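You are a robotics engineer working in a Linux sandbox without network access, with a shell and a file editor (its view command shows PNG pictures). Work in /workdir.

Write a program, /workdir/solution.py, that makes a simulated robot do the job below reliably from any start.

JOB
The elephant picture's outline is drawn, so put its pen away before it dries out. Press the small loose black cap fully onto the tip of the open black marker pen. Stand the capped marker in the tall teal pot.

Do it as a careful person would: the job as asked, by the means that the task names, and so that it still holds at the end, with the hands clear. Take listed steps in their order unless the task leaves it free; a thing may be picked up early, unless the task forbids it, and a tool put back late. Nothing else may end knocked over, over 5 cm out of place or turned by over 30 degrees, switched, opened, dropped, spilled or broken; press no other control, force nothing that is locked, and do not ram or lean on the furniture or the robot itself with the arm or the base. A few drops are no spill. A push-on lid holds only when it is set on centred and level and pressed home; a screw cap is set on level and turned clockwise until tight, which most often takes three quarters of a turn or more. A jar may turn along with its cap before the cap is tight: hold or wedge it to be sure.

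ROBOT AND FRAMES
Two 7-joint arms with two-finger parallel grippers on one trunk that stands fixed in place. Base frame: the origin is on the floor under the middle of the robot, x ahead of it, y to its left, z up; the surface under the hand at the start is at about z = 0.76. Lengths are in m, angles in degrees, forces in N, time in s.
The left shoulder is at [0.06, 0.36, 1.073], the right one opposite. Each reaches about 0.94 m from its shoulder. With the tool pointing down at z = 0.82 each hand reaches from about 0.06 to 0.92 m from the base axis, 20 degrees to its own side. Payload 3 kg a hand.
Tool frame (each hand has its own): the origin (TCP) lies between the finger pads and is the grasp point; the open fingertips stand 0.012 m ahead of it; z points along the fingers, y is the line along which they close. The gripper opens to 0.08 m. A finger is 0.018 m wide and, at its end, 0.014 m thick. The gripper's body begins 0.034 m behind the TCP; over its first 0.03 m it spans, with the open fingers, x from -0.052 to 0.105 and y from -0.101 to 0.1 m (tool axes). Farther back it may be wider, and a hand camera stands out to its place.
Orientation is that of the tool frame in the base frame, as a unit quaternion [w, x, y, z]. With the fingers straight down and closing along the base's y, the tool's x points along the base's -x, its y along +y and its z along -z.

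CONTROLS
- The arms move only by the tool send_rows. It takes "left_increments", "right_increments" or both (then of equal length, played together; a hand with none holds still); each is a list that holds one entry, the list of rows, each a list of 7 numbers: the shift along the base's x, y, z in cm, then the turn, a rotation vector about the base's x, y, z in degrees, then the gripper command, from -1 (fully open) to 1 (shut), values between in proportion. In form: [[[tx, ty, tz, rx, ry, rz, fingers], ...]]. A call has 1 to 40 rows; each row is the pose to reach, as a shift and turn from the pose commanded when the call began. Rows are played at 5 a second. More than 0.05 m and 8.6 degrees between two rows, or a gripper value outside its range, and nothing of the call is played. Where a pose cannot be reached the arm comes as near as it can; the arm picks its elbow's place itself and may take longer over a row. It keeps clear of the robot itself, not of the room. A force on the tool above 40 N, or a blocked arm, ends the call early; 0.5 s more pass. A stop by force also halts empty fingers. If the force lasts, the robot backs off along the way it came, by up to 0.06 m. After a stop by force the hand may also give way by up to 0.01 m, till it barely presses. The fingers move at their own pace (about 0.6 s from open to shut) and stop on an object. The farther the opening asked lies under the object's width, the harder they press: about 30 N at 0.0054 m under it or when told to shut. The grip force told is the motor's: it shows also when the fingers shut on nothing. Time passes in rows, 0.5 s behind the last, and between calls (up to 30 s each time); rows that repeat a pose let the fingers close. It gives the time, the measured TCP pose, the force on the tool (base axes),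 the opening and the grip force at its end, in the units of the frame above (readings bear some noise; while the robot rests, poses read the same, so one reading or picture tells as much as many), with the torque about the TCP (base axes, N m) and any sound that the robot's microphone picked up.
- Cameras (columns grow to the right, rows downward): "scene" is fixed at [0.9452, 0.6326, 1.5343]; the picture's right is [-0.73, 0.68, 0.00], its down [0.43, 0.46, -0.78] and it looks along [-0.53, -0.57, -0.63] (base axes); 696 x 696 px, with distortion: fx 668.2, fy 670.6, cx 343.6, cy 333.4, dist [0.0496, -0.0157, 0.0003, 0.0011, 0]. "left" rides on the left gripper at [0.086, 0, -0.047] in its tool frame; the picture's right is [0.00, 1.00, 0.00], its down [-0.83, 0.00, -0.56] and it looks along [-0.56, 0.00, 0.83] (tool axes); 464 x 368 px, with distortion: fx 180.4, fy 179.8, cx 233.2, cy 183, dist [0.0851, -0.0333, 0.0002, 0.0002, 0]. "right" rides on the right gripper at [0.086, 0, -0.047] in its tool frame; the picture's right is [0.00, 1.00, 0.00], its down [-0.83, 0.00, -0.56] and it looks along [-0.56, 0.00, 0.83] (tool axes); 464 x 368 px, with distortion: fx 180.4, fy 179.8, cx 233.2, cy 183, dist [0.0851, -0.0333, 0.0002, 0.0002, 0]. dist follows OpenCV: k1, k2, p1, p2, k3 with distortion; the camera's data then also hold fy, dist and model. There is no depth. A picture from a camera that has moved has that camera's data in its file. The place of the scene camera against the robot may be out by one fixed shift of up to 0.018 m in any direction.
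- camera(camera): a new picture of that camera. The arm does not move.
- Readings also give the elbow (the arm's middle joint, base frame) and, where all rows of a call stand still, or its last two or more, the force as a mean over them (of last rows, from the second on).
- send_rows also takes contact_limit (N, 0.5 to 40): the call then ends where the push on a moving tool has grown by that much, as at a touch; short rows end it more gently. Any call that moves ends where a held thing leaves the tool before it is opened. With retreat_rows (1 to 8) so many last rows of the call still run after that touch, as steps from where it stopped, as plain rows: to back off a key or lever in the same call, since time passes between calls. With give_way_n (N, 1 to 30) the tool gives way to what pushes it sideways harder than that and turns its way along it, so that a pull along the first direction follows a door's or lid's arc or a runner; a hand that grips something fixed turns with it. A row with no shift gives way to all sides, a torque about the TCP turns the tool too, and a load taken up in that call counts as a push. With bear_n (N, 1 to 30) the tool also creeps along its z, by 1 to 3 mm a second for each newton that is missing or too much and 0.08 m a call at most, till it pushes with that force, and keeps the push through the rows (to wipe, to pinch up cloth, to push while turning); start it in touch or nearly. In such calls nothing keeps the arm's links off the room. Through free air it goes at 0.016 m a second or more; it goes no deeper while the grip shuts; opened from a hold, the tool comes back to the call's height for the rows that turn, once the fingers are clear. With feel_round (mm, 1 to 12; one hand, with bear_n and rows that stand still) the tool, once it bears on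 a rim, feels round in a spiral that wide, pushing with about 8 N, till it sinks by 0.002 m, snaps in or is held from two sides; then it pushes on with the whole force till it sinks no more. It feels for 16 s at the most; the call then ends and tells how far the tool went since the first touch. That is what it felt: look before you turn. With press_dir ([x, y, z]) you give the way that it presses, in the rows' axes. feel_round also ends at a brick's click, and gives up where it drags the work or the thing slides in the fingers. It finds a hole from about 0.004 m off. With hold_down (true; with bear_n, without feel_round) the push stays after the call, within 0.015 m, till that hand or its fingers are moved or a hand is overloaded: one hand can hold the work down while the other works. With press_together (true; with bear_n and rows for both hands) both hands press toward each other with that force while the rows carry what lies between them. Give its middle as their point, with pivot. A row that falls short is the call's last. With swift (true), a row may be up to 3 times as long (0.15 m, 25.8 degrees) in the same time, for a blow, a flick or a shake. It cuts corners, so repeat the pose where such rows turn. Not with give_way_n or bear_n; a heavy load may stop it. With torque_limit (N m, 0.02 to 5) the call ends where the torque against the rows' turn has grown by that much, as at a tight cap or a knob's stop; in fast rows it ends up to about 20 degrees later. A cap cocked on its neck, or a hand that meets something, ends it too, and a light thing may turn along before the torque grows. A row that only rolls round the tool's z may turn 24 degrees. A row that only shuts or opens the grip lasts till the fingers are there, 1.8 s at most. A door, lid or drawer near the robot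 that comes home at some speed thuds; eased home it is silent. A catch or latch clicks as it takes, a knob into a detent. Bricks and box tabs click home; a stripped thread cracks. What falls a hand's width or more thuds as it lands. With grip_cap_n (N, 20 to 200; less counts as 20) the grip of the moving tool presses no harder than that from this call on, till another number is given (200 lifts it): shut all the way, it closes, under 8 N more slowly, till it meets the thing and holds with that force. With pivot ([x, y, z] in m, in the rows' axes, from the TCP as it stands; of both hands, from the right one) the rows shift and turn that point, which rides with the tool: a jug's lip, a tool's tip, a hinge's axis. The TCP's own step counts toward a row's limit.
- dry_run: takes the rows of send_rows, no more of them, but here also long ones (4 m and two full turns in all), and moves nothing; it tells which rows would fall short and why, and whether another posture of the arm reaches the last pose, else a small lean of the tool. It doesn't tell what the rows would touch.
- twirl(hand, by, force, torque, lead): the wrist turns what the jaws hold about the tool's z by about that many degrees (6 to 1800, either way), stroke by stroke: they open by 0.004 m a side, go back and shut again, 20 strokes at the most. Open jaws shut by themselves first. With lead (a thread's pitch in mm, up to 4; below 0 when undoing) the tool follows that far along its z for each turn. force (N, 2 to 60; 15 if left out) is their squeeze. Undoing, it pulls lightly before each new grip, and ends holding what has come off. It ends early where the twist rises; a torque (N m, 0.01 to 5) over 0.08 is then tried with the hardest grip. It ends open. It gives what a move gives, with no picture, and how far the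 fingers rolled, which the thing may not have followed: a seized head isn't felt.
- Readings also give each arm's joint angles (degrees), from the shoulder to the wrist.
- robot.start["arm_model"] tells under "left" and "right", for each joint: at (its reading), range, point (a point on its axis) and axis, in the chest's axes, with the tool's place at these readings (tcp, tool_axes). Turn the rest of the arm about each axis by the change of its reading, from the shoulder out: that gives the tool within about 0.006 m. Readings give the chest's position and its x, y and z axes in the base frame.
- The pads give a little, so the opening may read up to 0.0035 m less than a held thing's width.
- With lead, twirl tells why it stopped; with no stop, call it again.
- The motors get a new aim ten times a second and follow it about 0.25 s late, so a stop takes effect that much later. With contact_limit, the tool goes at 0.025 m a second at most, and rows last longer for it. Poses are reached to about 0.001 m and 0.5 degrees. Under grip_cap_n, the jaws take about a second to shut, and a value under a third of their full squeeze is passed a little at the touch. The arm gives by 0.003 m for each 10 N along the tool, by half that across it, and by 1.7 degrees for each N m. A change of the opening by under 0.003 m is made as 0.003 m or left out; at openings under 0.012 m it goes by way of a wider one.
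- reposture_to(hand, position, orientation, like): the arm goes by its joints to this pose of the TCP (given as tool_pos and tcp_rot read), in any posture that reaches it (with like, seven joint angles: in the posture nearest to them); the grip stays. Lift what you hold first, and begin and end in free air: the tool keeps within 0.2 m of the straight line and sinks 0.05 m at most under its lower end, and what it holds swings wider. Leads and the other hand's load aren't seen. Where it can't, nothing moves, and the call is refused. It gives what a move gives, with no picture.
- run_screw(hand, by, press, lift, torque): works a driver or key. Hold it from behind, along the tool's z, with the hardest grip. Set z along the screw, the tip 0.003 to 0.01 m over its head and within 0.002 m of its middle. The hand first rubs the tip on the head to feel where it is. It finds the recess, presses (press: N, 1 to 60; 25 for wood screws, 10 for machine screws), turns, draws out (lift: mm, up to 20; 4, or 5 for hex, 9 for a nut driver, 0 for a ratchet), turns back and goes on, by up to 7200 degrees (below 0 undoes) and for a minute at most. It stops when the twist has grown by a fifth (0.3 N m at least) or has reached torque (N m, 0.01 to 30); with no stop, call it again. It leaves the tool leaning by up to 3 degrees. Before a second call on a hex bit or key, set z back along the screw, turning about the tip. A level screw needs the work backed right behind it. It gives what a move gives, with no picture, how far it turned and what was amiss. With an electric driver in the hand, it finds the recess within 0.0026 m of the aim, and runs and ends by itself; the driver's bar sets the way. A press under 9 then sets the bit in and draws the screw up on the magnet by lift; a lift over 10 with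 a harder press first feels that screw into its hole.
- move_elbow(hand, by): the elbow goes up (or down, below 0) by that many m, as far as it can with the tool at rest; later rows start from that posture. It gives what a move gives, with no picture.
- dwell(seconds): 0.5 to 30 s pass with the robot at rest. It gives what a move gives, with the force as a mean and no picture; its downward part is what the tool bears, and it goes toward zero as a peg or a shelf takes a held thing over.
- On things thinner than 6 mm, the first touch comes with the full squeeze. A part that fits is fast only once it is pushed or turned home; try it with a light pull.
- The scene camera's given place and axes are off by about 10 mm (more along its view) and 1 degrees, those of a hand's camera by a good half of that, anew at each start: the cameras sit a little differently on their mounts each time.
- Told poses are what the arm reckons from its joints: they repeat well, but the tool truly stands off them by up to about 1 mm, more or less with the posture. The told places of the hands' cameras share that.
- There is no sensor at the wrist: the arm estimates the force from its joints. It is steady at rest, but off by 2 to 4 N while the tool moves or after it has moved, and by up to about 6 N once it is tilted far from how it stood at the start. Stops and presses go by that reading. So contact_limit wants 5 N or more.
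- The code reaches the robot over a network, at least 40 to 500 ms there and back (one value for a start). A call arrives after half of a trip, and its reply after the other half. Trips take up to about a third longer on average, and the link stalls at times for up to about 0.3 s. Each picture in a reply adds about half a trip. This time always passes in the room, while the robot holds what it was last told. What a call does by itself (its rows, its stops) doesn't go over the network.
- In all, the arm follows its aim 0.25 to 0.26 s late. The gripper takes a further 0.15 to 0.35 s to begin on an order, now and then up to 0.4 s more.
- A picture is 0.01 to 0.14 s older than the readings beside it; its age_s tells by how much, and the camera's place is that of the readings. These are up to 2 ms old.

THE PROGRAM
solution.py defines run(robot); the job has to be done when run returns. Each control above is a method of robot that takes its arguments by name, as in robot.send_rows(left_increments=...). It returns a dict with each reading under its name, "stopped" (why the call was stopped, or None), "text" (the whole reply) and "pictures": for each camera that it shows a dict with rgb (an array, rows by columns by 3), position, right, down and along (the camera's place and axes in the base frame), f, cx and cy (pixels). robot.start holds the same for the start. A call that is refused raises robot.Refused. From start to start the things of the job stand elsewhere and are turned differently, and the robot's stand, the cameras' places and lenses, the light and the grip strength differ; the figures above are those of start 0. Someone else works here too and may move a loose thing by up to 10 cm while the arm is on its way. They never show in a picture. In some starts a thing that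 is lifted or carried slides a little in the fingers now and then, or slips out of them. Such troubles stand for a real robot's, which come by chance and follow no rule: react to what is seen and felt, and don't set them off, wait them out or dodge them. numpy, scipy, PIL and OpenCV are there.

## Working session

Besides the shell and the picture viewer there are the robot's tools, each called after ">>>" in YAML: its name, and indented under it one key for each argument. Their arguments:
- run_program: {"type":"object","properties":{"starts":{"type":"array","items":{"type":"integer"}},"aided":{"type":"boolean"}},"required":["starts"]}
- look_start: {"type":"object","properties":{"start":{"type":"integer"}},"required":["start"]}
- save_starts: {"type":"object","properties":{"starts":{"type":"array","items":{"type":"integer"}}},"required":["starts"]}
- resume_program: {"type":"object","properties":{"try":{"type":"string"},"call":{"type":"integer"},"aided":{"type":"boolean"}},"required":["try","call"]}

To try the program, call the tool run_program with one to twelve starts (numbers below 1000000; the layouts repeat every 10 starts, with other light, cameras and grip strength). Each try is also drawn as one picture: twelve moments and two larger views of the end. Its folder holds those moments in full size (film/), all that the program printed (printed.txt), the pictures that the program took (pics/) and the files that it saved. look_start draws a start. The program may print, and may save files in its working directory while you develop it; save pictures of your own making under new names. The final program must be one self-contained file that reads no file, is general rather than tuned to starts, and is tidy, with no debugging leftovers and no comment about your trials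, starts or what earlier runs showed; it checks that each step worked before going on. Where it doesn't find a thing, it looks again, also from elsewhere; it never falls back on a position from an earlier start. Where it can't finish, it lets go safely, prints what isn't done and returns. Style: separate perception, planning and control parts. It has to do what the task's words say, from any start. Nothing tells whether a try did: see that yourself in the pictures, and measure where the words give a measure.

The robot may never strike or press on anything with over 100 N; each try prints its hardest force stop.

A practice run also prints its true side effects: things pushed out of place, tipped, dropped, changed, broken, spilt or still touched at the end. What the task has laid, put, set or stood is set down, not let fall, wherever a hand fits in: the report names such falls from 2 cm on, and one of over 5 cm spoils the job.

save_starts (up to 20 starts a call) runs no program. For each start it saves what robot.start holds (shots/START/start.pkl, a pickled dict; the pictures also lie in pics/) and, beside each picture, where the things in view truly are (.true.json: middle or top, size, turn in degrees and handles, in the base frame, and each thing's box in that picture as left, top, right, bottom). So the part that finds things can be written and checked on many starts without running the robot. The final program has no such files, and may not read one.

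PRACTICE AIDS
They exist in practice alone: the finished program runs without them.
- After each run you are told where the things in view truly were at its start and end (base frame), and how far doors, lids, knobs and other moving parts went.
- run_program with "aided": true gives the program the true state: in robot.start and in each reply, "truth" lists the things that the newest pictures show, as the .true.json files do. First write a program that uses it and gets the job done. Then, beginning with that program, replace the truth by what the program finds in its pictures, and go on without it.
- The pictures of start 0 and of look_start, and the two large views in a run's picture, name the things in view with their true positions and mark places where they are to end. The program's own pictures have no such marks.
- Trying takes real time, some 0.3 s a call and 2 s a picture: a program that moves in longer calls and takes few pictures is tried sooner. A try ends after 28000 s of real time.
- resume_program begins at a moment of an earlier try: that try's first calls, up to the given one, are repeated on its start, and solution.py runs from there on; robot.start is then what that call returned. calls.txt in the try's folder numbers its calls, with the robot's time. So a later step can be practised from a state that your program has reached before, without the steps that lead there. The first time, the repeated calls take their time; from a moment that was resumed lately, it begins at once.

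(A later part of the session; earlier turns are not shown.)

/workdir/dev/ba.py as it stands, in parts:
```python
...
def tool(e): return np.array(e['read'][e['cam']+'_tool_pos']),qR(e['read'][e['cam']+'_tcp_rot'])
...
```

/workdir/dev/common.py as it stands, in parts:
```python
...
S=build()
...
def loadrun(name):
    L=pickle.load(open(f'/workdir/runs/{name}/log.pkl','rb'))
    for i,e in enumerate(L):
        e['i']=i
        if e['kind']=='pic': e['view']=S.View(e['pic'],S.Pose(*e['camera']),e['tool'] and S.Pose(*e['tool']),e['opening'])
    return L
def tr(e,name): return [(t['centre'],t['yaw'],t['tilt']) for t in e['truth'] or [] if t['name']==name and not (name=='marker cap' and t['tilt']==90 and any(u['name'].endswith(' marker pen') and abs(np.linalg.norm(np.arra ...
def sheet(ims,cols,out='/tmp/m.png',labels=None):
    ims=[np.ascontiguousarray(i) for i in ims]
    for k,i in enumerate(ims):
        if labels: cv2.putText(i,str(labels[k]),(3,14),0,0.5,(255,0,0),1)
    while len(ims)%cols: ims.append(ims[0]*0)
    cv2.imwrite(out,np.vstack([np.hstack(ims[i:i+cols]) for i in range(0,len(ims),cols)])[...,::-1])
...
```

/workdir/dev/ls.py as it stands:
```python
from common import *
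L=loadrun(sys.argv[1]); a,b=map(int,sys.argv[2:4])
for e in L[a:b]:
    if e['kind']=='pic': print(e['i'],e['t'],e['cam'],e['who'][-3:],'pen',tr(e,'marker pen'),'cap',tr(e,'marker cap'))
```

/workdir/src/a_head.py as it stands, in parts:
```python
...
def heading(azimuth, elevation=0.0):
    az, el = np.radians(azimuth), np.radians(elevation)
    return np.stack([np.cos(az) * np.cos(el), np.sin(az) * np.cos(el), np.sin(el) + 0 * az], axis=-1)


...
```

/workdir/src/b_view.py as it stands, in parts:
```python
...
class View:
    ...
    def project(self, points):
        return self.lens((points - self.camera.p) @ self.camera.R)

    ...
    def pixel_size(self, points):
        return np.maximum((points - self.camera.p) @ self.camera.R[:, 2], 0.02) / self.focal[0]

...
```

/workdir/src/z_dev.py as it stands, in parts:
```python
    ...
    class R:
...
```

>>> run_program:
  starts: [0,1,6,8,9,10]
  aided: true

```text
start 0: the program ran to its end; ended at 174 s after 126 calls; force stops 0; side effects: none; picture: runs/010_start0/film.png
truly, at the start (base frame, m): marker pen middle [0.743, -0.079, 0.765], turned 75.0 degrees; brush pot middle [0.413, 0.37, 0.81], turned -8.0 degrees; paint jar middle [0.758, -0.127, 0.779], turned -118.0 degrees; marker cap middle [0.57, -0.039, 0.781], turned -90.0 degrees; blank board middle [0.68, 0.36, 0.762], turned -97.0 degrees; paint jar lid middle [0.772, -0.177, 0.77], turned -90.0 degrees; elephant picture middle [0.731, -0.221, 0.762], turned -107.0 degrees; paint jar lid middle [0.879, -0.186, 0.795], turned -104.0 degrees; marker cap middle [0.642, 0.484, 0.766], turned 85.0 degrees; paint jar lid middle [0.897, -0.124, 0.795], turned -91.0 degrees; paint jar lid middle [0.888, -0.062, 0.795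], turned -78.0 degrees; flat paintbrush middle [0.668, -0.303, 0.767], turned 45.0 degrees; blue marker pen middle [0.695, 0.48, 0.766], turned 85.0 degrees; marker cap middle [0.632, 0.51, 0.766], turned 92.0 degrees; paint jar lid middle [0.879, 0.0, 0.795], turned -115.0 degrees; stick-on mirror middle [0.632, 0.119, 0.762], turned -90.0 degrees
truly, at the end (base frame, m): marker pen middle [0.743, -0.079, 0.765], turned 75.0 degrees; brush pot middle [0.413, 0.37, 0.81], turned -8.0 degrees; marker cap middle [0.502, -0.031, 0.765], turned -43.0 degrees; stick-on mirror middle [0.641, 0.076, 0.762], turned -90.0 degrees; backing card middle [0.65, 0.1, 0.76], turned -78.0 degrees; stick-on mirror middle [0.632, 0.119, 0.762], turned -90.0 degrees; stick-on mirror middle [0.668, 0.081, 0.762], turned -90.0 degrees; stick-on mirror middle [0.659, 0.124, 0.762], turned -90.0 degrees; paint jar middle [0.758, -0.127, 0.779], turned -118.0 degrees; tape roll middle [0.63, -0.387, 0.763], turned 96.0 degrees; eraser middle [0.62, -0.5, 0.766], turned -65.0 degrees; elephant picture middle [0.731, -0.221, 0.762], turned -107.0 degrees; paint jar lid middle [0.772, -0.177, 0.77], turned -90.0 degrees; flat paintbrush middle [0.668, -0.303, 0.767], turned 45.0 degrees; pencil middle [0.734, -0.392, 0.763], turned -14.0 degrees; mixing cup middle [0.75, -0.445, 0.776], turned -90.0 degrees
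truly, parts that move: dryer switch slides from 0 (shut) to 16 (open) mm: -0 at the start, -0 to -0 on the way, -0 at the end

start 1: the program ran to its end; ended at 157 s after 120 calls; force stops 0; side effects: none; picture: runs/010_start1/film.png
truly, at the start (base frame, m): marker pen middle [0.743, -0.13, 0.765], turned 75.0 degrees; brush pot middle [0.516, 0.341, 0.81], turned 19.0 degrees; marker cap middle [0.57, -0.089, 0.781], turned -90.0 degrees; paint jar middle [0.757, -0.177, 0.779], turned -118.0 degrees; elephant picture middle [0.731, -0.271, 0.762], turned -107.0 degrees; paint jar lid middle [0.772, -0.227, 0.77], turned -90.0 degrees; flat paintbrush middle [0.668, -0.354, 0.767], turned 45.0 degrees; paint jar lid middle [0.879, -0.236, 0.795], turned -104.0 degrees; paint jar lid middle [0.897, -0.174, 0.795], turned -91.0 degrees; paint jar lid middle [0.888, -0.112, 0.795], turned -78.0 degrees; paint jar lid middle [0.888, -0.298, 0.795], turned -67.0 degrees; paint jar middle [0.879, -0.236, 0.779], turned -104.0 degrees; stick-on mirror middle [0.641, 0.025, 0.762], turned -90.0 degrees; paint jar lid middle [0.879, -0.05, 0.795], turned -115.0 degrees; paint jar middle [0.897, -0.174, 0.779], turned -91.0 degrees; stick-on mirror middle [0.668, 0.031, 0.762], turned -90.0 degrees
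truly, at the end (base frame, m): marker pen middle [0.743, -0.13, 0.765], turned 75.0 degrees; brush pot middle [0.516, 0.341, 0.81], turned 19.0 degrees; marker cap middle [0.653, -0.049, 0.765], turned -162.0 degrees; stick-on mirror middle [0.641, 0.025, 0.762], turned -90.0 degrees; stick-on mirror middle [0.668, 0.031, 0.762], turned -90.0 degrees; backing card middle [0.65, 0.05, 0.76], turned -78.0 degrees; stick-on mirror middle [0.632, 0.068, 0.762], turned -90.0 degrees; stick-on mirror middle [0.659, 0.074, 0.762], turned -90.0 degrees; paint jar middle [0.757, -0.177, 0.779], turned -118.0 degrees; paint jar lid middle [0.772, -0.227, 0.77], turned -90.0 degrees; elephant picture middle [0.731, -0.271, 0.762], turned -107.0 degrees; flower picture middle [0.825, 0.095, 0.762], turned -84.0 degrees; paint jar lid middle [0.879, -0.05, 0.795], turned -115.0 degrees; paint jar middle [0.879, -0.05, 0.779], turned -115.0 degrees; paint jar lid middle [0.888, -0.112, 0.795], turned -78.0 degrees; paint jar middle [0.888, -0.112, 0.779], turned -78.0 degrees

start 6: the program ran to its end; ended at 148 s after 108 calls; force stops 0; side effects: none; picture: runs/010_start6/film.png
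truly, at the start (base frame, m): marker pen middle [0.693, -0.129, 0.765], turned 75.0 degrees; brush pot middle [0.423, 0.087, 0.81], turned 177.0 degrees; marker cap middle [0.52, -0.089, 0.781], turned -90.0 degrees; blank board middle [0.63, 0.31, 0.762], turned -97.0 degrees; flat paintbrush middle [0.618, -0.353, 0.767], turned 45.0 degrees; elephant picture middle [0.681, -0.271, 0.762], turned -107.0 degrees; paint jar middle [0.708, -0.177, 0.779], turned -118.0 degrees; stick-on mirror middle [0.609, 0.074, 0.762], turned -90.0 degrees; stick-on mirror middle [0.582, 0.069, 0.762], turned -90.0 degrees; paint jar lid middle [0.722, -0.227, 0.77], turned -90.0 degrees; backing card middle [0.6, 0.05, 0.76], turned -78.0 degrees; stick-on mirror middle [0.618, 0.031, 0.762], turned -90.0 degrees; stick-on mirror middle [0.591, 0.026, 0.762], turned -90.0 degrees; tape roll middle [0.58, -0.437, 0.763], turned 96.0 degrees; marker cap middle [0.592, 0.434, 0.766], turned 85.0 degrees; flower picture middle [0.775, 0.095, 0.762], turned -84.0 degrees
truly, at the end (base frame, m): marker pen middle [0.693, -0.129, 0.765], turned 75.0 degrees; brush pot middle [0.423, 0.087, 0.81], turned 177.0 degrees; marker cap middle [0.562, -0.03, 0.765], turned -111.0 degrees; stick-on mirror middle [0.591, 0.026, 0.762], turned -90.0 degrees; stick-on mirror middle [0.618, 0.031, 0.762], turned -90.0 degrees; backing card middle [0.6, 0.05, 0.76], turned -78.0 degrees; stick-on mirror middle [0.582, 0.069, 0.762], turned -90.0 degrees; stick-on mirror middle [0.609, 0.074, 0.762], turned -90.0 degrees; paint jar middle [0.708, -0.177, 0.779], turned -118.0 degrees; flower picture middle [0.775, 0.095, 0.762], turned -84.0 degrees; paint jar lid middle [0.722, -0.227,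 0.77], turned -90.0 degrees; tape roll middle [0.58, -0.437, 0.763], turned 96.0 degrees; elephant picture middle [0.681, -0.271, 0.762], turned -107.0 degrees; paint jar middle [0.829, -0.05, 0.779], turned -115.0 degrees; paint jar lid middle [0.829, -0.05, 0.795], turned -115.0 degrees; flat paintbrush middle [0.618, -0.353, 0.767], turned 45.0 degrees

start 8: the program ran to its end; ended at 146 s after 114 calls; force stops 0; side effects: none; picture: runs/010_start8/film.png
truly, at the start (base frame, m): marker pen middle [0.693, -0.18, 0.765], turned 75.0 degrees; brush pot middle [0.406, 0.256, 0.81], turned 4.0 degrees; marker cap middle [0.52, -0.139, 0.781], turned -90.0 degrees; blank board middle [0.63, 0.26, 0.762], turned -97.0 degrees; blue marker pen middle [0.645, 0.38, 0.766], turned 85.0 degrees; marker cap middle [0.592, 0.384, 0.766], turned 85.0 degrees; paint jar middle [0.707, -0.227, 0.779], turned -118.0 degrees; red marker pen middle [0.635, 0.412, 0.766], turned 92.0 degrees; stick-on mirror middle [0.591, -0.025, 0.762], turned -90.0 degrees; marker cap middle [0.582, 0.41, 0.766], turned 92.0 degrees; stick-on mirror middle [0.618, -0.019, 0.762], turned -90.0 degrees; elephant picture middle [0.681, -0.321, 0.762], turned -107.0 degrees; backing card middle [0.6, 0.0, 0.76], turned -78.0 degrees; paint jar lid middle [0.722, -0.277, 0.77], turned -90.0 degrees; stick-on mirror middle [0.582, 0.018, 0.762], turned -90.0 degrees; flat paintbrush middle [0.618, -0.404, 0.767], turned 45.0 degrees
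truly, at the end (base frame, m): marker pen middle [0.693, -0.18, 0.765], turned 75.0 degrees; brush pot middle [0.406, 0.256, 0.81], turned 4.0 degrees; stick-on mirror middle [0.591, -0.025, 0.762], turned -90.0 degrees; marker cap middle [0.626, -0.035, 0.767], turned -161.0 degrees; stick-on mirror middle [0.618, -0.019, 0.762], turned -90.0 degrees; backing card middle [0.6, 0.0, 0.76], turned -78.0 degrees; stick-on mirror middle [0.582, 0.019, 0.762], turned -90.0 degrees; stick-on mirror middle [0.609, 0.024, 0.762], turned -90.0 degrees; flower picture middle [0.775, 0.045, 0.762], turned -84.0 degrees; paint jar middle [0.707, -0.227, 0.779], turned -118.0 degrees; paint jar lid middle [0.829, -0.1, 0.795], turned -115.0 degrees; paint jar middle [0.829, -0.1, 0.779], turned -115.0 degrees; paint jar lid middle [0.838, -0.162, 0.795], turned -78.0 degrees; paint jar middle [0.838, -0.162, 0.779], turned -78.0 degrees; paint jar lid middle [0.722, -0.277, 0.77], turned -90.0 degrees; tape roll middle [0.58, -0.487, 0.763], turned 96.0 degrees

start 9: the program crashed; ended at 77 s after 56 calls; force stops 0; side effects: none; picture: runs/010_start9/film.png
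truly, at the start (base frame, m): marker pen middle [0.793, -0.18, 0.765], turned 75.0 degrees; brush pot middle [0.497, 0.032, 0.81], turned -135.0 degrees; marker cap middle [0.62, -0.139, 0.781], turned -90.0 degrees; flat paintbrush middle [0.718, -0.404, 0.767], turned 45.0 degrees; blank board middle [0.73, 0.26, 0.762], turned -97.0 degrees; elephant picture middle [0.781, -0.321, 0.762], turned -107.0 degrees; tape roll middle [0.68, -0.487, 0.763], turned 96.0 degrees; marker cap middle [0.692, 0.384, 0.766], turned 85.0 degrees; paint jar middle [0.807, -0.227, 0.779], turned -118.0 degrees; stick-on mirror middle [0.682, 0.018, 0.762], turned -90.0 degrees
truly, at the end (base frame, m): marker pen middle [0.793, -0.18, 0.765], turned 75.0 degrees; brush pot middle [0.497, 0.032, 0.81], turned -135.0 degrees; marker cap middle [0.6, -0.12, 0.781], turned -18.0 degrees; stick-on mirror middle [0.691, -0.025, 0.762], turned -90.0 degrees; stick-on mirror middle [0.718, -0.019, 0.762], turned -90.0 degrees; backing card middle [0.7, 0.0, 0.76], turned -78.0 degrees; stick-on mirror middle [0.682, 0.018, 0.762], turned -90.0 degrees; stick-on mirror middle [0.709, 0.024, 0.762], turned -90.0 degrees; paint jar middle [0.807, -0.227, 0.779], turned -118.0 degrees; paint jar lid middle [0.822, -0.277, 0.77], turned -90.0 degrees; elephant picture middle [0.781, -0.321, 0.762], turned -107.0 degrees; tape roll middle [0.68, -0.487, 0.763], turned 96.0 degrees; flat paintbrush middle [0.718, -0.404, 0.767], turned 45.0 degrees; paint jar lid middle [0.929, -0.1, 0.795], turned -115.0 degrees; flower picture middle [0.875, 0.045, 0.762], turned -84.0 degrees; paint jar middle [0.929, -0.1, 0.779], turned -115.0 degrees
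Traceback (most recent call last):
  File "solution.py", line 1589, in run
    try: _run(robot)
         ~~~~^^^^^^^
  File "solution.py", line 1613, in _run
    b.travel('left', pose.shifted(0.004 * UP), 0.87); b.release('left', 0.024); b.rise('left', 0.87); job.leads[CAP] = [new.centre]
    ~~~~~~~~^^^^^^^^^^^^^^^^^^^^^^^^^^^^^^^^^^^^^^^^
  File "solution.py", line 1090, in travel
    self.move(hand, goal.at_height(height))
    ~~~~~~~~~^^^^^^^^^^^^^^^^^^^^^^^^^^^^^^
  File "solution.py", line 1072, in move
    stopped = self.run({hand: goal}, step, rest)
  File "solution.py", line 1065, in run
    stopped = self._play({h: poses[first:first + 40] for h, poses in paths.items()}, options)
  File "solution.py", line 1582, in _play2
    try: return _pl(self, paths, options)
                ~~~^^^^^^^^^^^^^^^^^^^^^^
  File "solution.py", line 1048, in _play
    self._check_loads()
    ~~~~~~~~~~~~~~~~~^^
  File "solution.py", line 1057, in _check_loads
    raise Setback(f"the {self.dropped[-1].shape.name} slipped out of the fingers")
<run_path>.Setback: the cap slipped out of the fingers

start 10: the program ran to its end; ended at 192 s after 126 calls; force stops 0; side effects: none; picture: runs/010_start10/film.png
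truly, at the start (base frame, m): marker pen middle [0.743, -0.08, 0.765], turned 75.0 degrees; brush pot middle [0.413, 0.37, 0.81], turned -8.0 degrees; blank board middle [0.68, 0.36, 0.762], turned -97.0 degrees; marker cap middle [0.57, -0.039, 0.781], turned -90.0 degrees; stick-on mirror middle [0.632, 0.118, 0.762], turned -90.0 degrees; stick-on mirror middle [0.659, 0.124, 0.762], turned -90.0 degrees; flat paintbrush middle [0.668, -0.304, 0.767], turned 45.0 degrees; backing card middle [0.65, 0.1, 0.76], turned -78.0 degrees; marker cap middle [0.642, 0.484, 0.766], turned 85.0 degrees; stick-on mirror middle [0.641, 0.075, 0.762], turned -90.0 degrees; stick-on mirror middle [0.668, 0.081, 0.762], turned -90.0 degrees; elephant picture middle [0.731, -0.221, 0.762], turned -107.0 degrees; marker cap middle [0.632, 0.51, 0.766], turned 92.0 degrees; blue marker pen middle [0.695, 0.48, 0.766], turned 85.0 degrees; tape roll middle [0.63, -0.387, 0.763], turned 96.0 degrees; paint jar middle [0.757, -0.127, 0.779], turned -118.0 degrees
truly, at the end (base frame, m): marker pen middle [0.743, -0.08, 0.765], turned 75.0 degrees; brush pot middle [0.413, 0.37, 0.81], turned -8.0 degrees; marker cap middle [0.524, -0.045, 0.766], turned 123.0 degrees; stick-on mirror middle [0.641, 0.075, 0.762], turned -90.0 degrees; stick-on mirror middle [0.668, 0.081, 0.762], turned -90.0 degrees; backing card middle [0.65, 0.1, 0.76], turned -78.0 degrees; stick-on mirror middle [0.632, 0.118, 0.762], turned -90.0 degrees; stick-on mirror middle [0.659, 0.124, 0.762], turned -90.0 degrees; paint jar middle [0.757, -0.127, 0.779], turned -118.0 degrees; elephant picture middle [0.731, -0.221, 0.762], turned -107.0 degrees; paint jar lid middle [0.772, -0.177, 0.77], turned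 -90.0 degrees; tape roll middle [0.63, -0.387, 0.763], turned 96.0 degrees; eraser middle [0.62, -0.5, 0.766], turned -65.0 degrees; flat paintbrush middle [0.668, -0.304, 0.767], turned 45.0 degrees; pencil middle [0.734, -0.392, 0.763], turned -14.0 degrees; mixing cup middle [0.75, -0.445, 0.776], turned -90.0 degrees
truly, parts that move: dryer switch slides from 0 (shut) to 16 (open) mm: -0 at the start, -0 to -0 on the way, -0 at the end
```

```bash
cd /workdir/dev && tail -12 ../runs/010_start9/dev.txt | cut -c1-200; python3 ls.py 010_start9 5 30 | cut -c1-170 | tail -5; cat > t24.py <<'E'
from common import *
ims=[];lab=[]
for s in (0,1,6,8,9,10):
    L=loadrun(f'010_start{s}')
    for e in L:
        if e.get('tag') in ((0,0.02),(180,0.02)):
            v=e['view']; t=tr(e,'marker cap'); t=[x for x in t if x[0][1]<0.3][0]
            ax=S.heading(t[1]+90); mouth=ax@v.tool.R[:,0]
            c=v.project(np.array(t[0])+v.tool.R[:,0]*0.014); h=0.016/v.pixel_size(np.array(t[0])); n=80
            M=np.array([[n/h,0,n-c[0]*n/h],[0,n/h,n-c[1]*n/h]])
            im=cv2.warpAffine(e['pic']['rgb'],M,(2*n,2*n),flags=cv2.INTER_CUBIC); im=(255*(im/255.)**0.6).astype(np.uint8)
            ims.append(im); lab.append(f'{s} {e["i"]} {mouth:+.0f}')
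sheet(ims,8,labels=lab)
E
python3 t24.py
```

```text
[19.2] > hover
[26.2] < hover ('left', 'cap [ 620.9 -139.3  781. ] ax [ -0.1   0.1 -57.3]', 'yaw', 60)
[26.2] > pick left
[33.6] < pick [('cap [0.1 0.  8.8] ax [ 0.  -0.  57.3]', 0.0109)]
[38.9] > inspect cap [ 621.  -140.5  780. ]
[48.2] < inspect cap [ 553.3 -138.3  765.3] ax [25.7 51.2 -0. ]
[59.6] > hover
[65.6] < hover ('left', 'cap [ 553.3 -137.4  765.4] ax [25.6 51.3 -0. ]', 'yaw', 63)
[65.6] > pick left
   call 71.0 ['left'] dict_keys(['contact_limit']) stopped in row 7 (left hand): the force on the tool changed by as much as was asked; the c [] [array([ 549.6, -144.7,  772.5])]
[75.1] < pick [('cap [ 8.4 -0.   8.1] ax [57.3 -0.  -0.1]', 0.012)]
   call 77.4 ['left'] dict_keys([]) stopped in row 8 (left hand): the held thing left the tool; the commanded pose is now the  ['heard: thud'] [array([ 608.3, -121.4,  889. ])]
10 54.0 left ['run', '_run', 'look'] pen [([0.793, -0.18, 0.765], 75.0, 90)] cap [([0.553, -0.138, 0.765], 154.0, 90)]
11 59.6 left ['run', '_run', 'look'] pen [([0.793, -0.18, 0.765], 75.0, 90)] cap [([0.553, -0.138, 0.765], 154.0, 90)]
12 65.6 left ['hover', 'find_again', 'look'] pen [([0.793, -0.18, 0.765], 75.0, 90)] cap [([0.553, -0.138, 0.765], 154.0, 90)]
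13 68.9 left ['pick', 'find_again', 'look'] pen [([0.793, -0.18, 0.765], 75.0, 90)] cap [([0.553, -0.138, 0.765], 154.0, 90)]
14 75.1 left ['run', '_run', 'look'] pen [([0.793, -0.18, 0.765], 75.0, 90)] cap [([0.552, -0.137, 0.912], 154.0, 90)]
```

View /tmp/m.png

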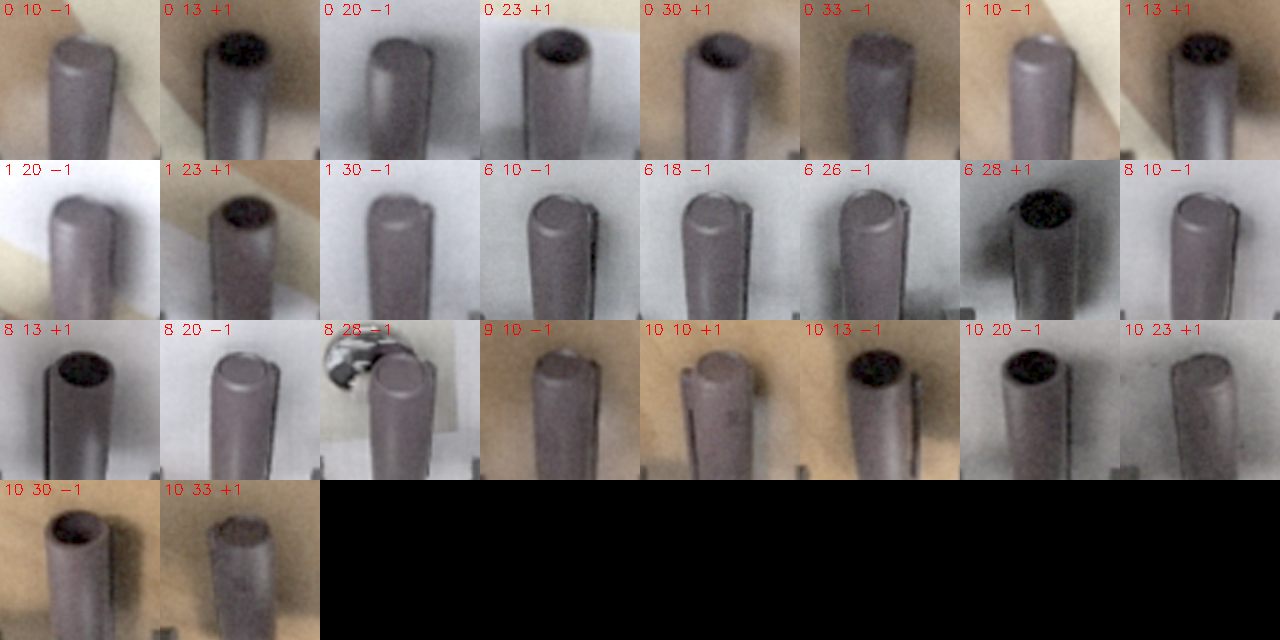

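```bash
cd /workdir && ls -la . src dev && cat mk.sh && wc -l src/*.py && cat src/a_head.py src/b_view.py
```

```text
.:
total 116
drwxr-xr-x  9 agent agent  4096 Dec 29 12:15 .
drwxr-xr-x 22 root  root   4096 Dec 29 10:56 ..
drwxr-xr-x  2 agent agent  4096 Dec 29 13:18 __pycache__
drwxr-xr-x  2 agent agent  4096 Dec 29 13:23 dev
-rwxr-xr-x  1 agent agent   174 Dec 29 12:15 mk.sh
drwxr-xr-x  2 agent agent  4096 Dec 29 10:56 pics
drwxr-xr-x 39 agent agent  4096 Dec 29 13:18 runs
drwxr-xr-x 22 agent agent  4096 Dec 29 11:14 shots
-rw-r--r--  1 agent agent 73352 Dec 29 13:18 solution.py
drwxr-xr-x  2 agent agent  4096 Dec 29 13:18 src
drwxr-xr-x  3 agent agent  4096 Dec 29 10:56 start0
-rw-r--r--  1 agent agent   690 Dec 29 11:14 tl.py

dev:
total 116800
drwxr-xr-x 2 agent agent      4096 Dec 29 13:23 .
drwxr-xr-x 9 agent agent      4096 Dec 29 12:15 ..
-rw-r--r-- 1 agent agent      2149 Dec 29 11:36 ba.pkl
-rw-r--r-- 1 agent agent      4046 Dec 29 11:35 ba.py
-rw-r--r-- 1 agent agent       973 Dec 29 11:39 ba2.pkl
-rw-r--r-- 1 agent agent       358 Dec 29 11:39 ba2.py
-rw-r--r-- 1 agent agent      2816 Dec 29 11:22 base0.py
-rw-r--r-- 1 agent agent    822508 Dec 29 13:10 cands.pkl
-rw-r--r-- 1 agent agent      3113 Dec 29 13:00 common.py
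-rw-r--r-- 1 agent agent 118548528 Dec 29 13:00 ds.pkl
-rw-r--r-- 1 agent agent      1487 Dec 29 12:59 ds.py
-rw-r--r-- 1 agent agent       208 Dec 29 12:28 ls.py
-rw-r--r-- 1 agent agent       597 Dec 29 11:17 mont.py
-rw-r--r-- 1 agent agent      1061 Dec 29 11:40 pad.pkl
-rw-r--r-- 1 agent agent      3577 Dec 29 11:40 padfit.py
-rw-r--r-- 1 agent agent     71745 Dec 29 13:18 solution_009.py
-rwxr-xr-x 1 agent agent       244 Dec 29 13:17 sum.sh
-rw-r--r-- 1 agent agent       373 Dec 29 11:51 t1.py
-rw-r--r-- 1 agent agent      1058 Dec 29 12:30 t10.py
-rw-r--r-- 1 agent agent       395 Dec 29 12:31 t11.py
-rw-r--r-- 1 agent agent       738 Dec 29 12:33 t12.py
-rw-r--r-- 1 agent agent       801 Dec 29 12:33 t13.py
-rw-r--r-- 1 agent agent       705 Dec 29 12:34 t14.py
-rw-r--r-- 1 agent agent       961 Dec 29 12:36 t15.py
-rw-r--r-- 1 agent agent       604 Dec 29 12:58 t16.py
-rw-r--r-- 1 agent agent       327 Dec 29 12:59 t17.py
-rw-r--r-- 1 agent agent       787 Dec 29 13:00 t18.py
-rw-r--r-- 1 agent agent      1043 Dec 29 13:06 t19.py
-rw-r--r-- 1 agent agent       454 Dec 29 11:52 t2.py
-rw-r--r-- 1 agent agent      1324 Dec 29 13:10 t20.py
-rw-r--r-- 1 agent agent       723 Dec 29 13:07 t21.py
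-rw-r--r-- 1 agent agent       538 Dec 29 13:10 t22.py
-rw-r--r-- 1 agent agent       770 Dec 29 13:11 t23.py
-rw-r--r-- 1 agent agent       681 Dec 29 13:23 t24.py
-rw-r--r-- 1 agent agent      1985 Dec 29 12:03 t3.py
-rw-r--r-- 1 agent agent      1981 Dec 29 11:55 t4.py
-rw-r--r-- 1 agent agent       831 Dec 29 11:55 t5.py
-rw-r--r-- 1 agent agent       858 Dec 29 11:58 t6.py
-rw-r--r-- 1 agent agent       664 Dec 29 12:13 t7.py
-rw-r--r-- 1 agent agent       421 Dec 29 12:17 t8.py
-rw-r--r-- 1 agent agent      1045 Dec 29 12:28 t9.py

src:
total 96
drwxr-xr-x 2 agent agent  4096 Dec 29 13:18 .
drwxr-xr-x 9 agent agent  4096 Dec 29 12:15 ..
-rw-r--r-- 1 agent agent  4475 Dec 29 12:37 a_head.py
-rw-r--r-- 1 agent agent  7380 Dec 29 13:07 b_view.py
-rw-r--r-- 1 agent agent 21253 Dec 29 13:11 c_rod.py
-rw-r--r-- 1 agent agent 10975 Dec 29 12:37 d_plan.py
-rw-r--r-- 1 agent agent  5303 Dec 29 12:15 e_ctrl.py
-rw-r--r-- 1 agent agent 18848 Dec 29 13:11 f_job.py
-rw-r--r-- 1 agent agent  3511 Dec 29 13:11 z_dev.py
-rw-r--r-- 1 agent agent  1607 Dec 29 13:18 z_mouth.py
#!/bin/sh
# ./mk.sh [extra files]: join the parts into solution.py
cd /workdir; cat src/[a-y]_*.py "$@" > solution.py; python3 -m py_compile solution.py && wc -l solution.py
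  154 src/a_head.py
  150 src/b_view.py
  428 src/c_rod.py
  251 src/d_plan.py
  125 src/e_ctrl.py
  419 src/f_job.py
   64 src/z_dev.py
   22 src/z_mouth.py
 1613 total
"""Press the loose cap onto the open black marker and stand the marker in the teal pot.

The right hand holds the pen across its fingers, the left hand holds the cap along
them; the two are joined in the air and the left hand stands the marker in the pot.

Parts: geometry, perception, planning, control, the job.  Units: m, degrees, N.
"""
from dataclasses import dataclass
from itertools import product

import cv2
import numpy as np
from scipy.ndimage import map_coordinates
from scipy.optimize import least_squares
from scipy.spatial.transform import Rotation

MM = 0.001
TABLE = 0.76
UP = np.array([0.0, 0.0, 1.0])
TOOL_X, TOOL_Y, TOOL_Z = np.eye(3)
HANDS = ("left", "right")
PEN_HAND, CAP_HAND = "right", "left"


# ======================================================================== geometry

def unit(v):
    v = np.asarray(v, float)
    return v / np.maximum(np.linalg.norm(v, axis=-1, keepdims=True), 1e-12)


def length(v):
    return float(np.linalg.norm(v))


def turn(rotvec):
    return Rotation.from_rotvec(np.array(rotvec, float), degrees=True).as_matrix()


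def rotvec_of(matrix):
    return Rotation.from_matrix(matrix).as_rotvec(degrees=True)


def angle_between(a, b):
    return float(np.degrees(np.arccos(np.clip(unit(a) @ unit(b), -1, 1))))


def swing(a, b):
    """The shortest turn, as a rotation vector, that takes direction a to b."""
    return unit(np.cross(a, b)) * angle_between(a, b)


def heading(azimuth, elevation=0.0):
    az, el = np.radians(azimuth), np.radians(elevation)
    return np.stack([np.cos(az) * np.cos(el), np.sin(az) * np.cos(el), np.sin(el) + 0 * az], axis=-1)


def azimuth_of(v):
    return float(np.degrees(np.arctan2(v[1], v[0])))


def frame(z, x):
    """Axes with the given z, and x as near as can be to the given one."""
    z = unit(z)
    x = unit(x - z * (z @ x))
    return np.column_stack([x, np.cross(z, x), z])


def at_height(point, z):
    return np.array([point[0], point[1], z])


@dataclass
class Pose:
    p: np.ndarray
    R: np.ndarray

    def __mul__(self, other):
        return Pose(self.apply(other.p), self.R @ other.R)

    def apply(self, points):
        return points @ self.R.T + self.p

    def inverse(self):
        return Pose(-self.p @ self.R, self.R.T)

    def shifted(self, by):
        return Pose(self.p + by, self.R)

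    def at_height(self, z):
        return Pose(at_height(self.p, z), self.R)


@dataclass(frozen=True)
class Shape:
    """The dark body of a round thing: radii at stations along its axis."""
    name: str
    stations: tuple
    radii: tuple
    plain: tuple    # the stretch that bears no label
    clip: tuple     # the stretch along which a clip may widen one side
    front: float    # station of the tip, of the mouth or of the cap's top

    def radius(self, station):
        return np.interp(station, self.stations, self.radii)


def shape_in_mm(name, profile, plain, front, clip=(0, 0)):
    parts = [*np.array(profile).T, plain, clip]
    return Shape(name, *(tuple(np.array(part) * MM) for part in parts), front * MM)


BARREL = [(-65.5, 3.6), (-64.5, 4.1), (-60, 4.1), (-59, 4.75), (31.5, 4.75)]
PEN = shape_in_mm("pen", BARREL + [(32.5, 4.1), (46.5, 4.1), (55.5, 2.6), (56.5, 2.0)],
                  (34, 50), 65.5)
CAP = shape_in_mm("cap", [(-21, 4.3), (-19.5, 5.3), (21, 5.3)], (-16, 16), 21, clip=(-18, 18))
MARKER = shape_in_mm("capped marker", BARREL + [(32.5, 5.3), (72.5, 5.3), (74, 4.3)],
                     (36, 68), 74, clip=(35, 71))
CLIP_HEIGHT = 2.8 * MM
POT_RADIUS, POT_HEIGHT = 37 * MM, 100 * MM


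@dataclass
class Rod:
    """A shape in its place; the axis points to its front."""
    shape: Shape
    centre: np.ndarray
    axis: np.ndarray
    clip: np.ndarray = None     # the line across the axis on which a clip lies, if known

    def point(self, station):
        return self.centre + np.multiply.outer(station, self.axis)

    def moved(self, pose):
        return Rod(self.shape, pose.apply(self.centre), pose.R @ self.axis)

    def reversed(self):
        """End for end, with the dark body in the same place."""
        return Rod(self.shape, 2 * self.middle - self.centre, -self.axis, self.clip)

    @property
    def middle(self):
        """Of the dark body."""
        return self.point((self.shape.stations[0] + self.shape.stations[-1]) / 2)

    @property
    def front(self):
        return self.point(self.shape.front)

    @property
    def upright(self):
        return abs(self.axis[2]) > 0.7


# ====================================================================== perception

def told_pose(picture):
    axes = np.column_stack([picture["right"], picture["down"], picture["along"]])
    return Pose(np.array(picture["position"], float), Rotation.from_matrix(axes).as_matrix())


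def sample(layer, pixels):
    return map_coordinates(layer, [pixels[..., 1], pixels[..., 0]], order=1, mode="nearest")


class View:
    """A picture and the pose of its camera; from a hand, also the tool's pose and opening."""

    def __init__(self, picture, camera, tool=None, opening=None):
        self.camera, self.tool, self.opening = camera, tool, opening
        self.focal = np.array([picture["f"], picture.get("fy", picture["f"])])
        self.middle = np.array([picture["cx"], picture["cy"]])
        self.distortion = picture.get("dist", [0.0] * 5)
        rgb = cv2.GaussianBlur(picture["rgb"].astype(np.float32), (0, 0), 0.6)
        log_rgb = np.log(rgb + 10)
        red, green, blue = np.moveaxis(log_rgb, 2, 0)
        # Warm colour counts as light, so that black stands out on wood as it does on paper.
        self.light = rgb.mean(axis=2) + 1.2 * np.maximum(rgb[..., 0] - rgb[..., 2], 0)
        self.log_light = np.log(self.light + 10)
        self.paint = np.maximum(blue - np.minimum(red, green), red - green - 0.45)
        self.teal = (green + blue) / 2 - red
        self.contrast = cv2.morphologyEx(log_rgb, cv2.MORPH_GRADIENT, np.ones((5, 5))).max(axis=2)

    def lens(self, local):
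        """Pixels of points that are given in the camera's axes."""
        k1, k2, p1, p2 = self.distortion[:4]
        depth = np.maximum(local[..., 2], 1e-4)
        u, v = local[..., 0] / depth, local[..., 1] / depth
        r2 = np.minimum(u * u + v * v, 3.0)
        gain = 1 + k1 * r2 + k2 * r2 * r2
        bent = np.stack([u * gain + 2 * p1 * u * v + p2 * (r2 + 2 * u * u),
                         v * gain + 2 * p2 * u * v + p1 * (r2 + 2 * v * v)], axis=-1)
        return bent * self.focal + self.middle

    def project(self, points):
        return self.lens((points - self.camera.p) @ self.camera.R)

    def read(self, layer, points):
        return sample(layer, self.project(points))

    def pixel_size(self, points):
        return np.maximum((points - self.camera.p) @ self.camera.R[:, 2], 0.02) / self.focal[0]

    def shows(self, points, margin=2):
        """Which points lie in the picture and are clear of the camera's own fingers."""
        pixels = self.project(points)
        size = np.array(self.light.shape[::-1])
        seen = ((pixels >= margin) & (pixels <= size - 1 - margin)).all(axis=-1)
        if self.tool is None:
            return seen
        into_tool = self.tool.inverse()
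        eye = into_tool.apply(self.camera.p)
        rays = into_tool.apply(points) - eye
        crossing = eye + rays * ((9 * MM - eye[0]) / np.minimum(rays[..., :1], -1e-6))
        over_tips = crossing[..., 2] > 14 * MM
        far_side = crossing[..., 1] + 0.25 * (crossing[..., 1] - eye[1])
        in_gap = np.maximum(abs(crossing[..., 1]), abs(far_side)) < self.opening / 2 - 8 * MM
        return seen & (over_tips | in_gap)

    def edges(self, pixels, normals, reach):
        """The strongest step from dark to light along each normal, and its contrast."""
        steps = np.arange(-reach - 1, reach + 1.01, 0.25)
        profile = sample(self.light, pixels[:, None] + normals[:, None] * steps[:, None])
        rise, steps = profile[:, 8:] - profile[:, :-8], steps[4:-4]
        best, height = steps[rise.argmax(axis=1)], rise.max(axis=1)
        weight = np.maximum(rise - 0.6 * height[:, None], 0) * (abs(steps - best[:, None]) < 1.6)
        offset = weight @ steps / np.maximum(weight.sum(axis=1), 1e-9)
        return pixels + normals * offset[:, None], height * (abs(best) < reach)


def image_normals(pixels, ahead, outside):
    """Unit normals of outlines that run from pixels to ahead, pointing toward outside."""
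    tangent = unit(ahead - pixels)
    outward = outside - pixels
    return unit(outward - tangent * (outward * tangent).sum(axis=-1, keepdims=True))


class HandCamera:
    """Finds where a hand's camera truly sits from the dark finger pads in its pictures."""

    # Outline of a pad in the tool's axes; y is counted from the pad's gripping face.
    PAD = np.array([[9, 2, 10.7], [9, 9.25, 10.7], [9, 9.22, -3.54],
                    [-5.8, 7.2, -5.54], [-5.8, 2, -5.54]]) * MM

    def __init__(self, picture, tool):
        self.told_mount = tool.inverse() * told_pose(picture)
        self.mount = self.told_mount

    def view(self, picture, opening):
        tool = told_pose(picture) * self.told_mount.inverse()
        return View(picture, tool * self.mount, tool, opening)

    def _pad_outline(self, view):
        corners = self.PAD + [0, view.opening / 2, 0]
        sides = np.repeat(np.diff(corners, axis=0), 5, axis=0)
        share = np.tile(np.linspace(0.2, 0.8, 5), len(corners) - 1)[:, None]
        points = np.repeat(corners[:-1], 5, axis=0) + sides * share
        mirror = np.array([1, -1, 1])
        points, sides = np.r_[points, points * mirror], np.r_[sides, -sides * mirror]
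        into_camera = self.mount.inverse()
        pixels = view.lens(into_camera.apply(points))
        tangent = unit(view.lens(into_camera.apply(points + 0.01 * sides)) - pixels)
        return points, pixels, np.column_stack([tangent[:, 1], -tangent[:, 0]])

    def _mount(self, change):
        return Pose(self.told_mount.p + change[:3] * MM, turn(change[3:]) @ self.told_mount.R)

    def calibrate(self, views):
        """Fit the mount to views of the empty hand; returns the share of the outline found."""
        self.mount = self.told_mount
        shifts = np.array(list(product(np.arange(-24, 25, 2.0), repeat=3)))
        contrast = 0
        for view in views:
            points, _, normals = self._pad_outline(view)
            pixels = view.lens((points - self.mount.p - shifts[:, None] * MM) @ self.mount.R)
            step = (sample(view.log_light, pixels + 3 * normals)
                    - sample(view.log_light, pixels - 3 * normals))
            contrast = contrast + np.clip(step, -0.5, 0.5).mean(axis=1)
        change = np.r_[shifts[np.argmax(contrast)], 0, 0, 0]
        for reach in (4, 3, 2):
            self.mount, found = self._mount(change), []
            for view in views:
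                points, pixels, normals = self._pad_outline(view)
                edges, height = view.edges(pixels, normals, reach)
                found.append((view, points[height > 12], edges[height > 12], normals[height > 12]))

            def misfit(x):
                into_camera = self._mount(x).inverse()
                return np.concatenate([((view.lens(into_camera.apply(points)) - edges) * normals)
                                       .sum(axis=1) for view, points, edges, normals in found])

            change = least_squares(lambda x: np.r_[soften(misfit(x), 0.4), x[3:] / 0.15],
                                   change).x
        self.mount = self._mount(change)
        for view in views:
            view.camera = view.tool * self.mount
        return np.sum(abs(misfit(change)) < 0.7) / (40 * len(views))


def soften(errors, scale):
    """Residuals whose squares make a Cauchy loss."""
    return np.sign(errors) * scale * np.sqrt(np.log1p((errors / scale) ** 2))
```

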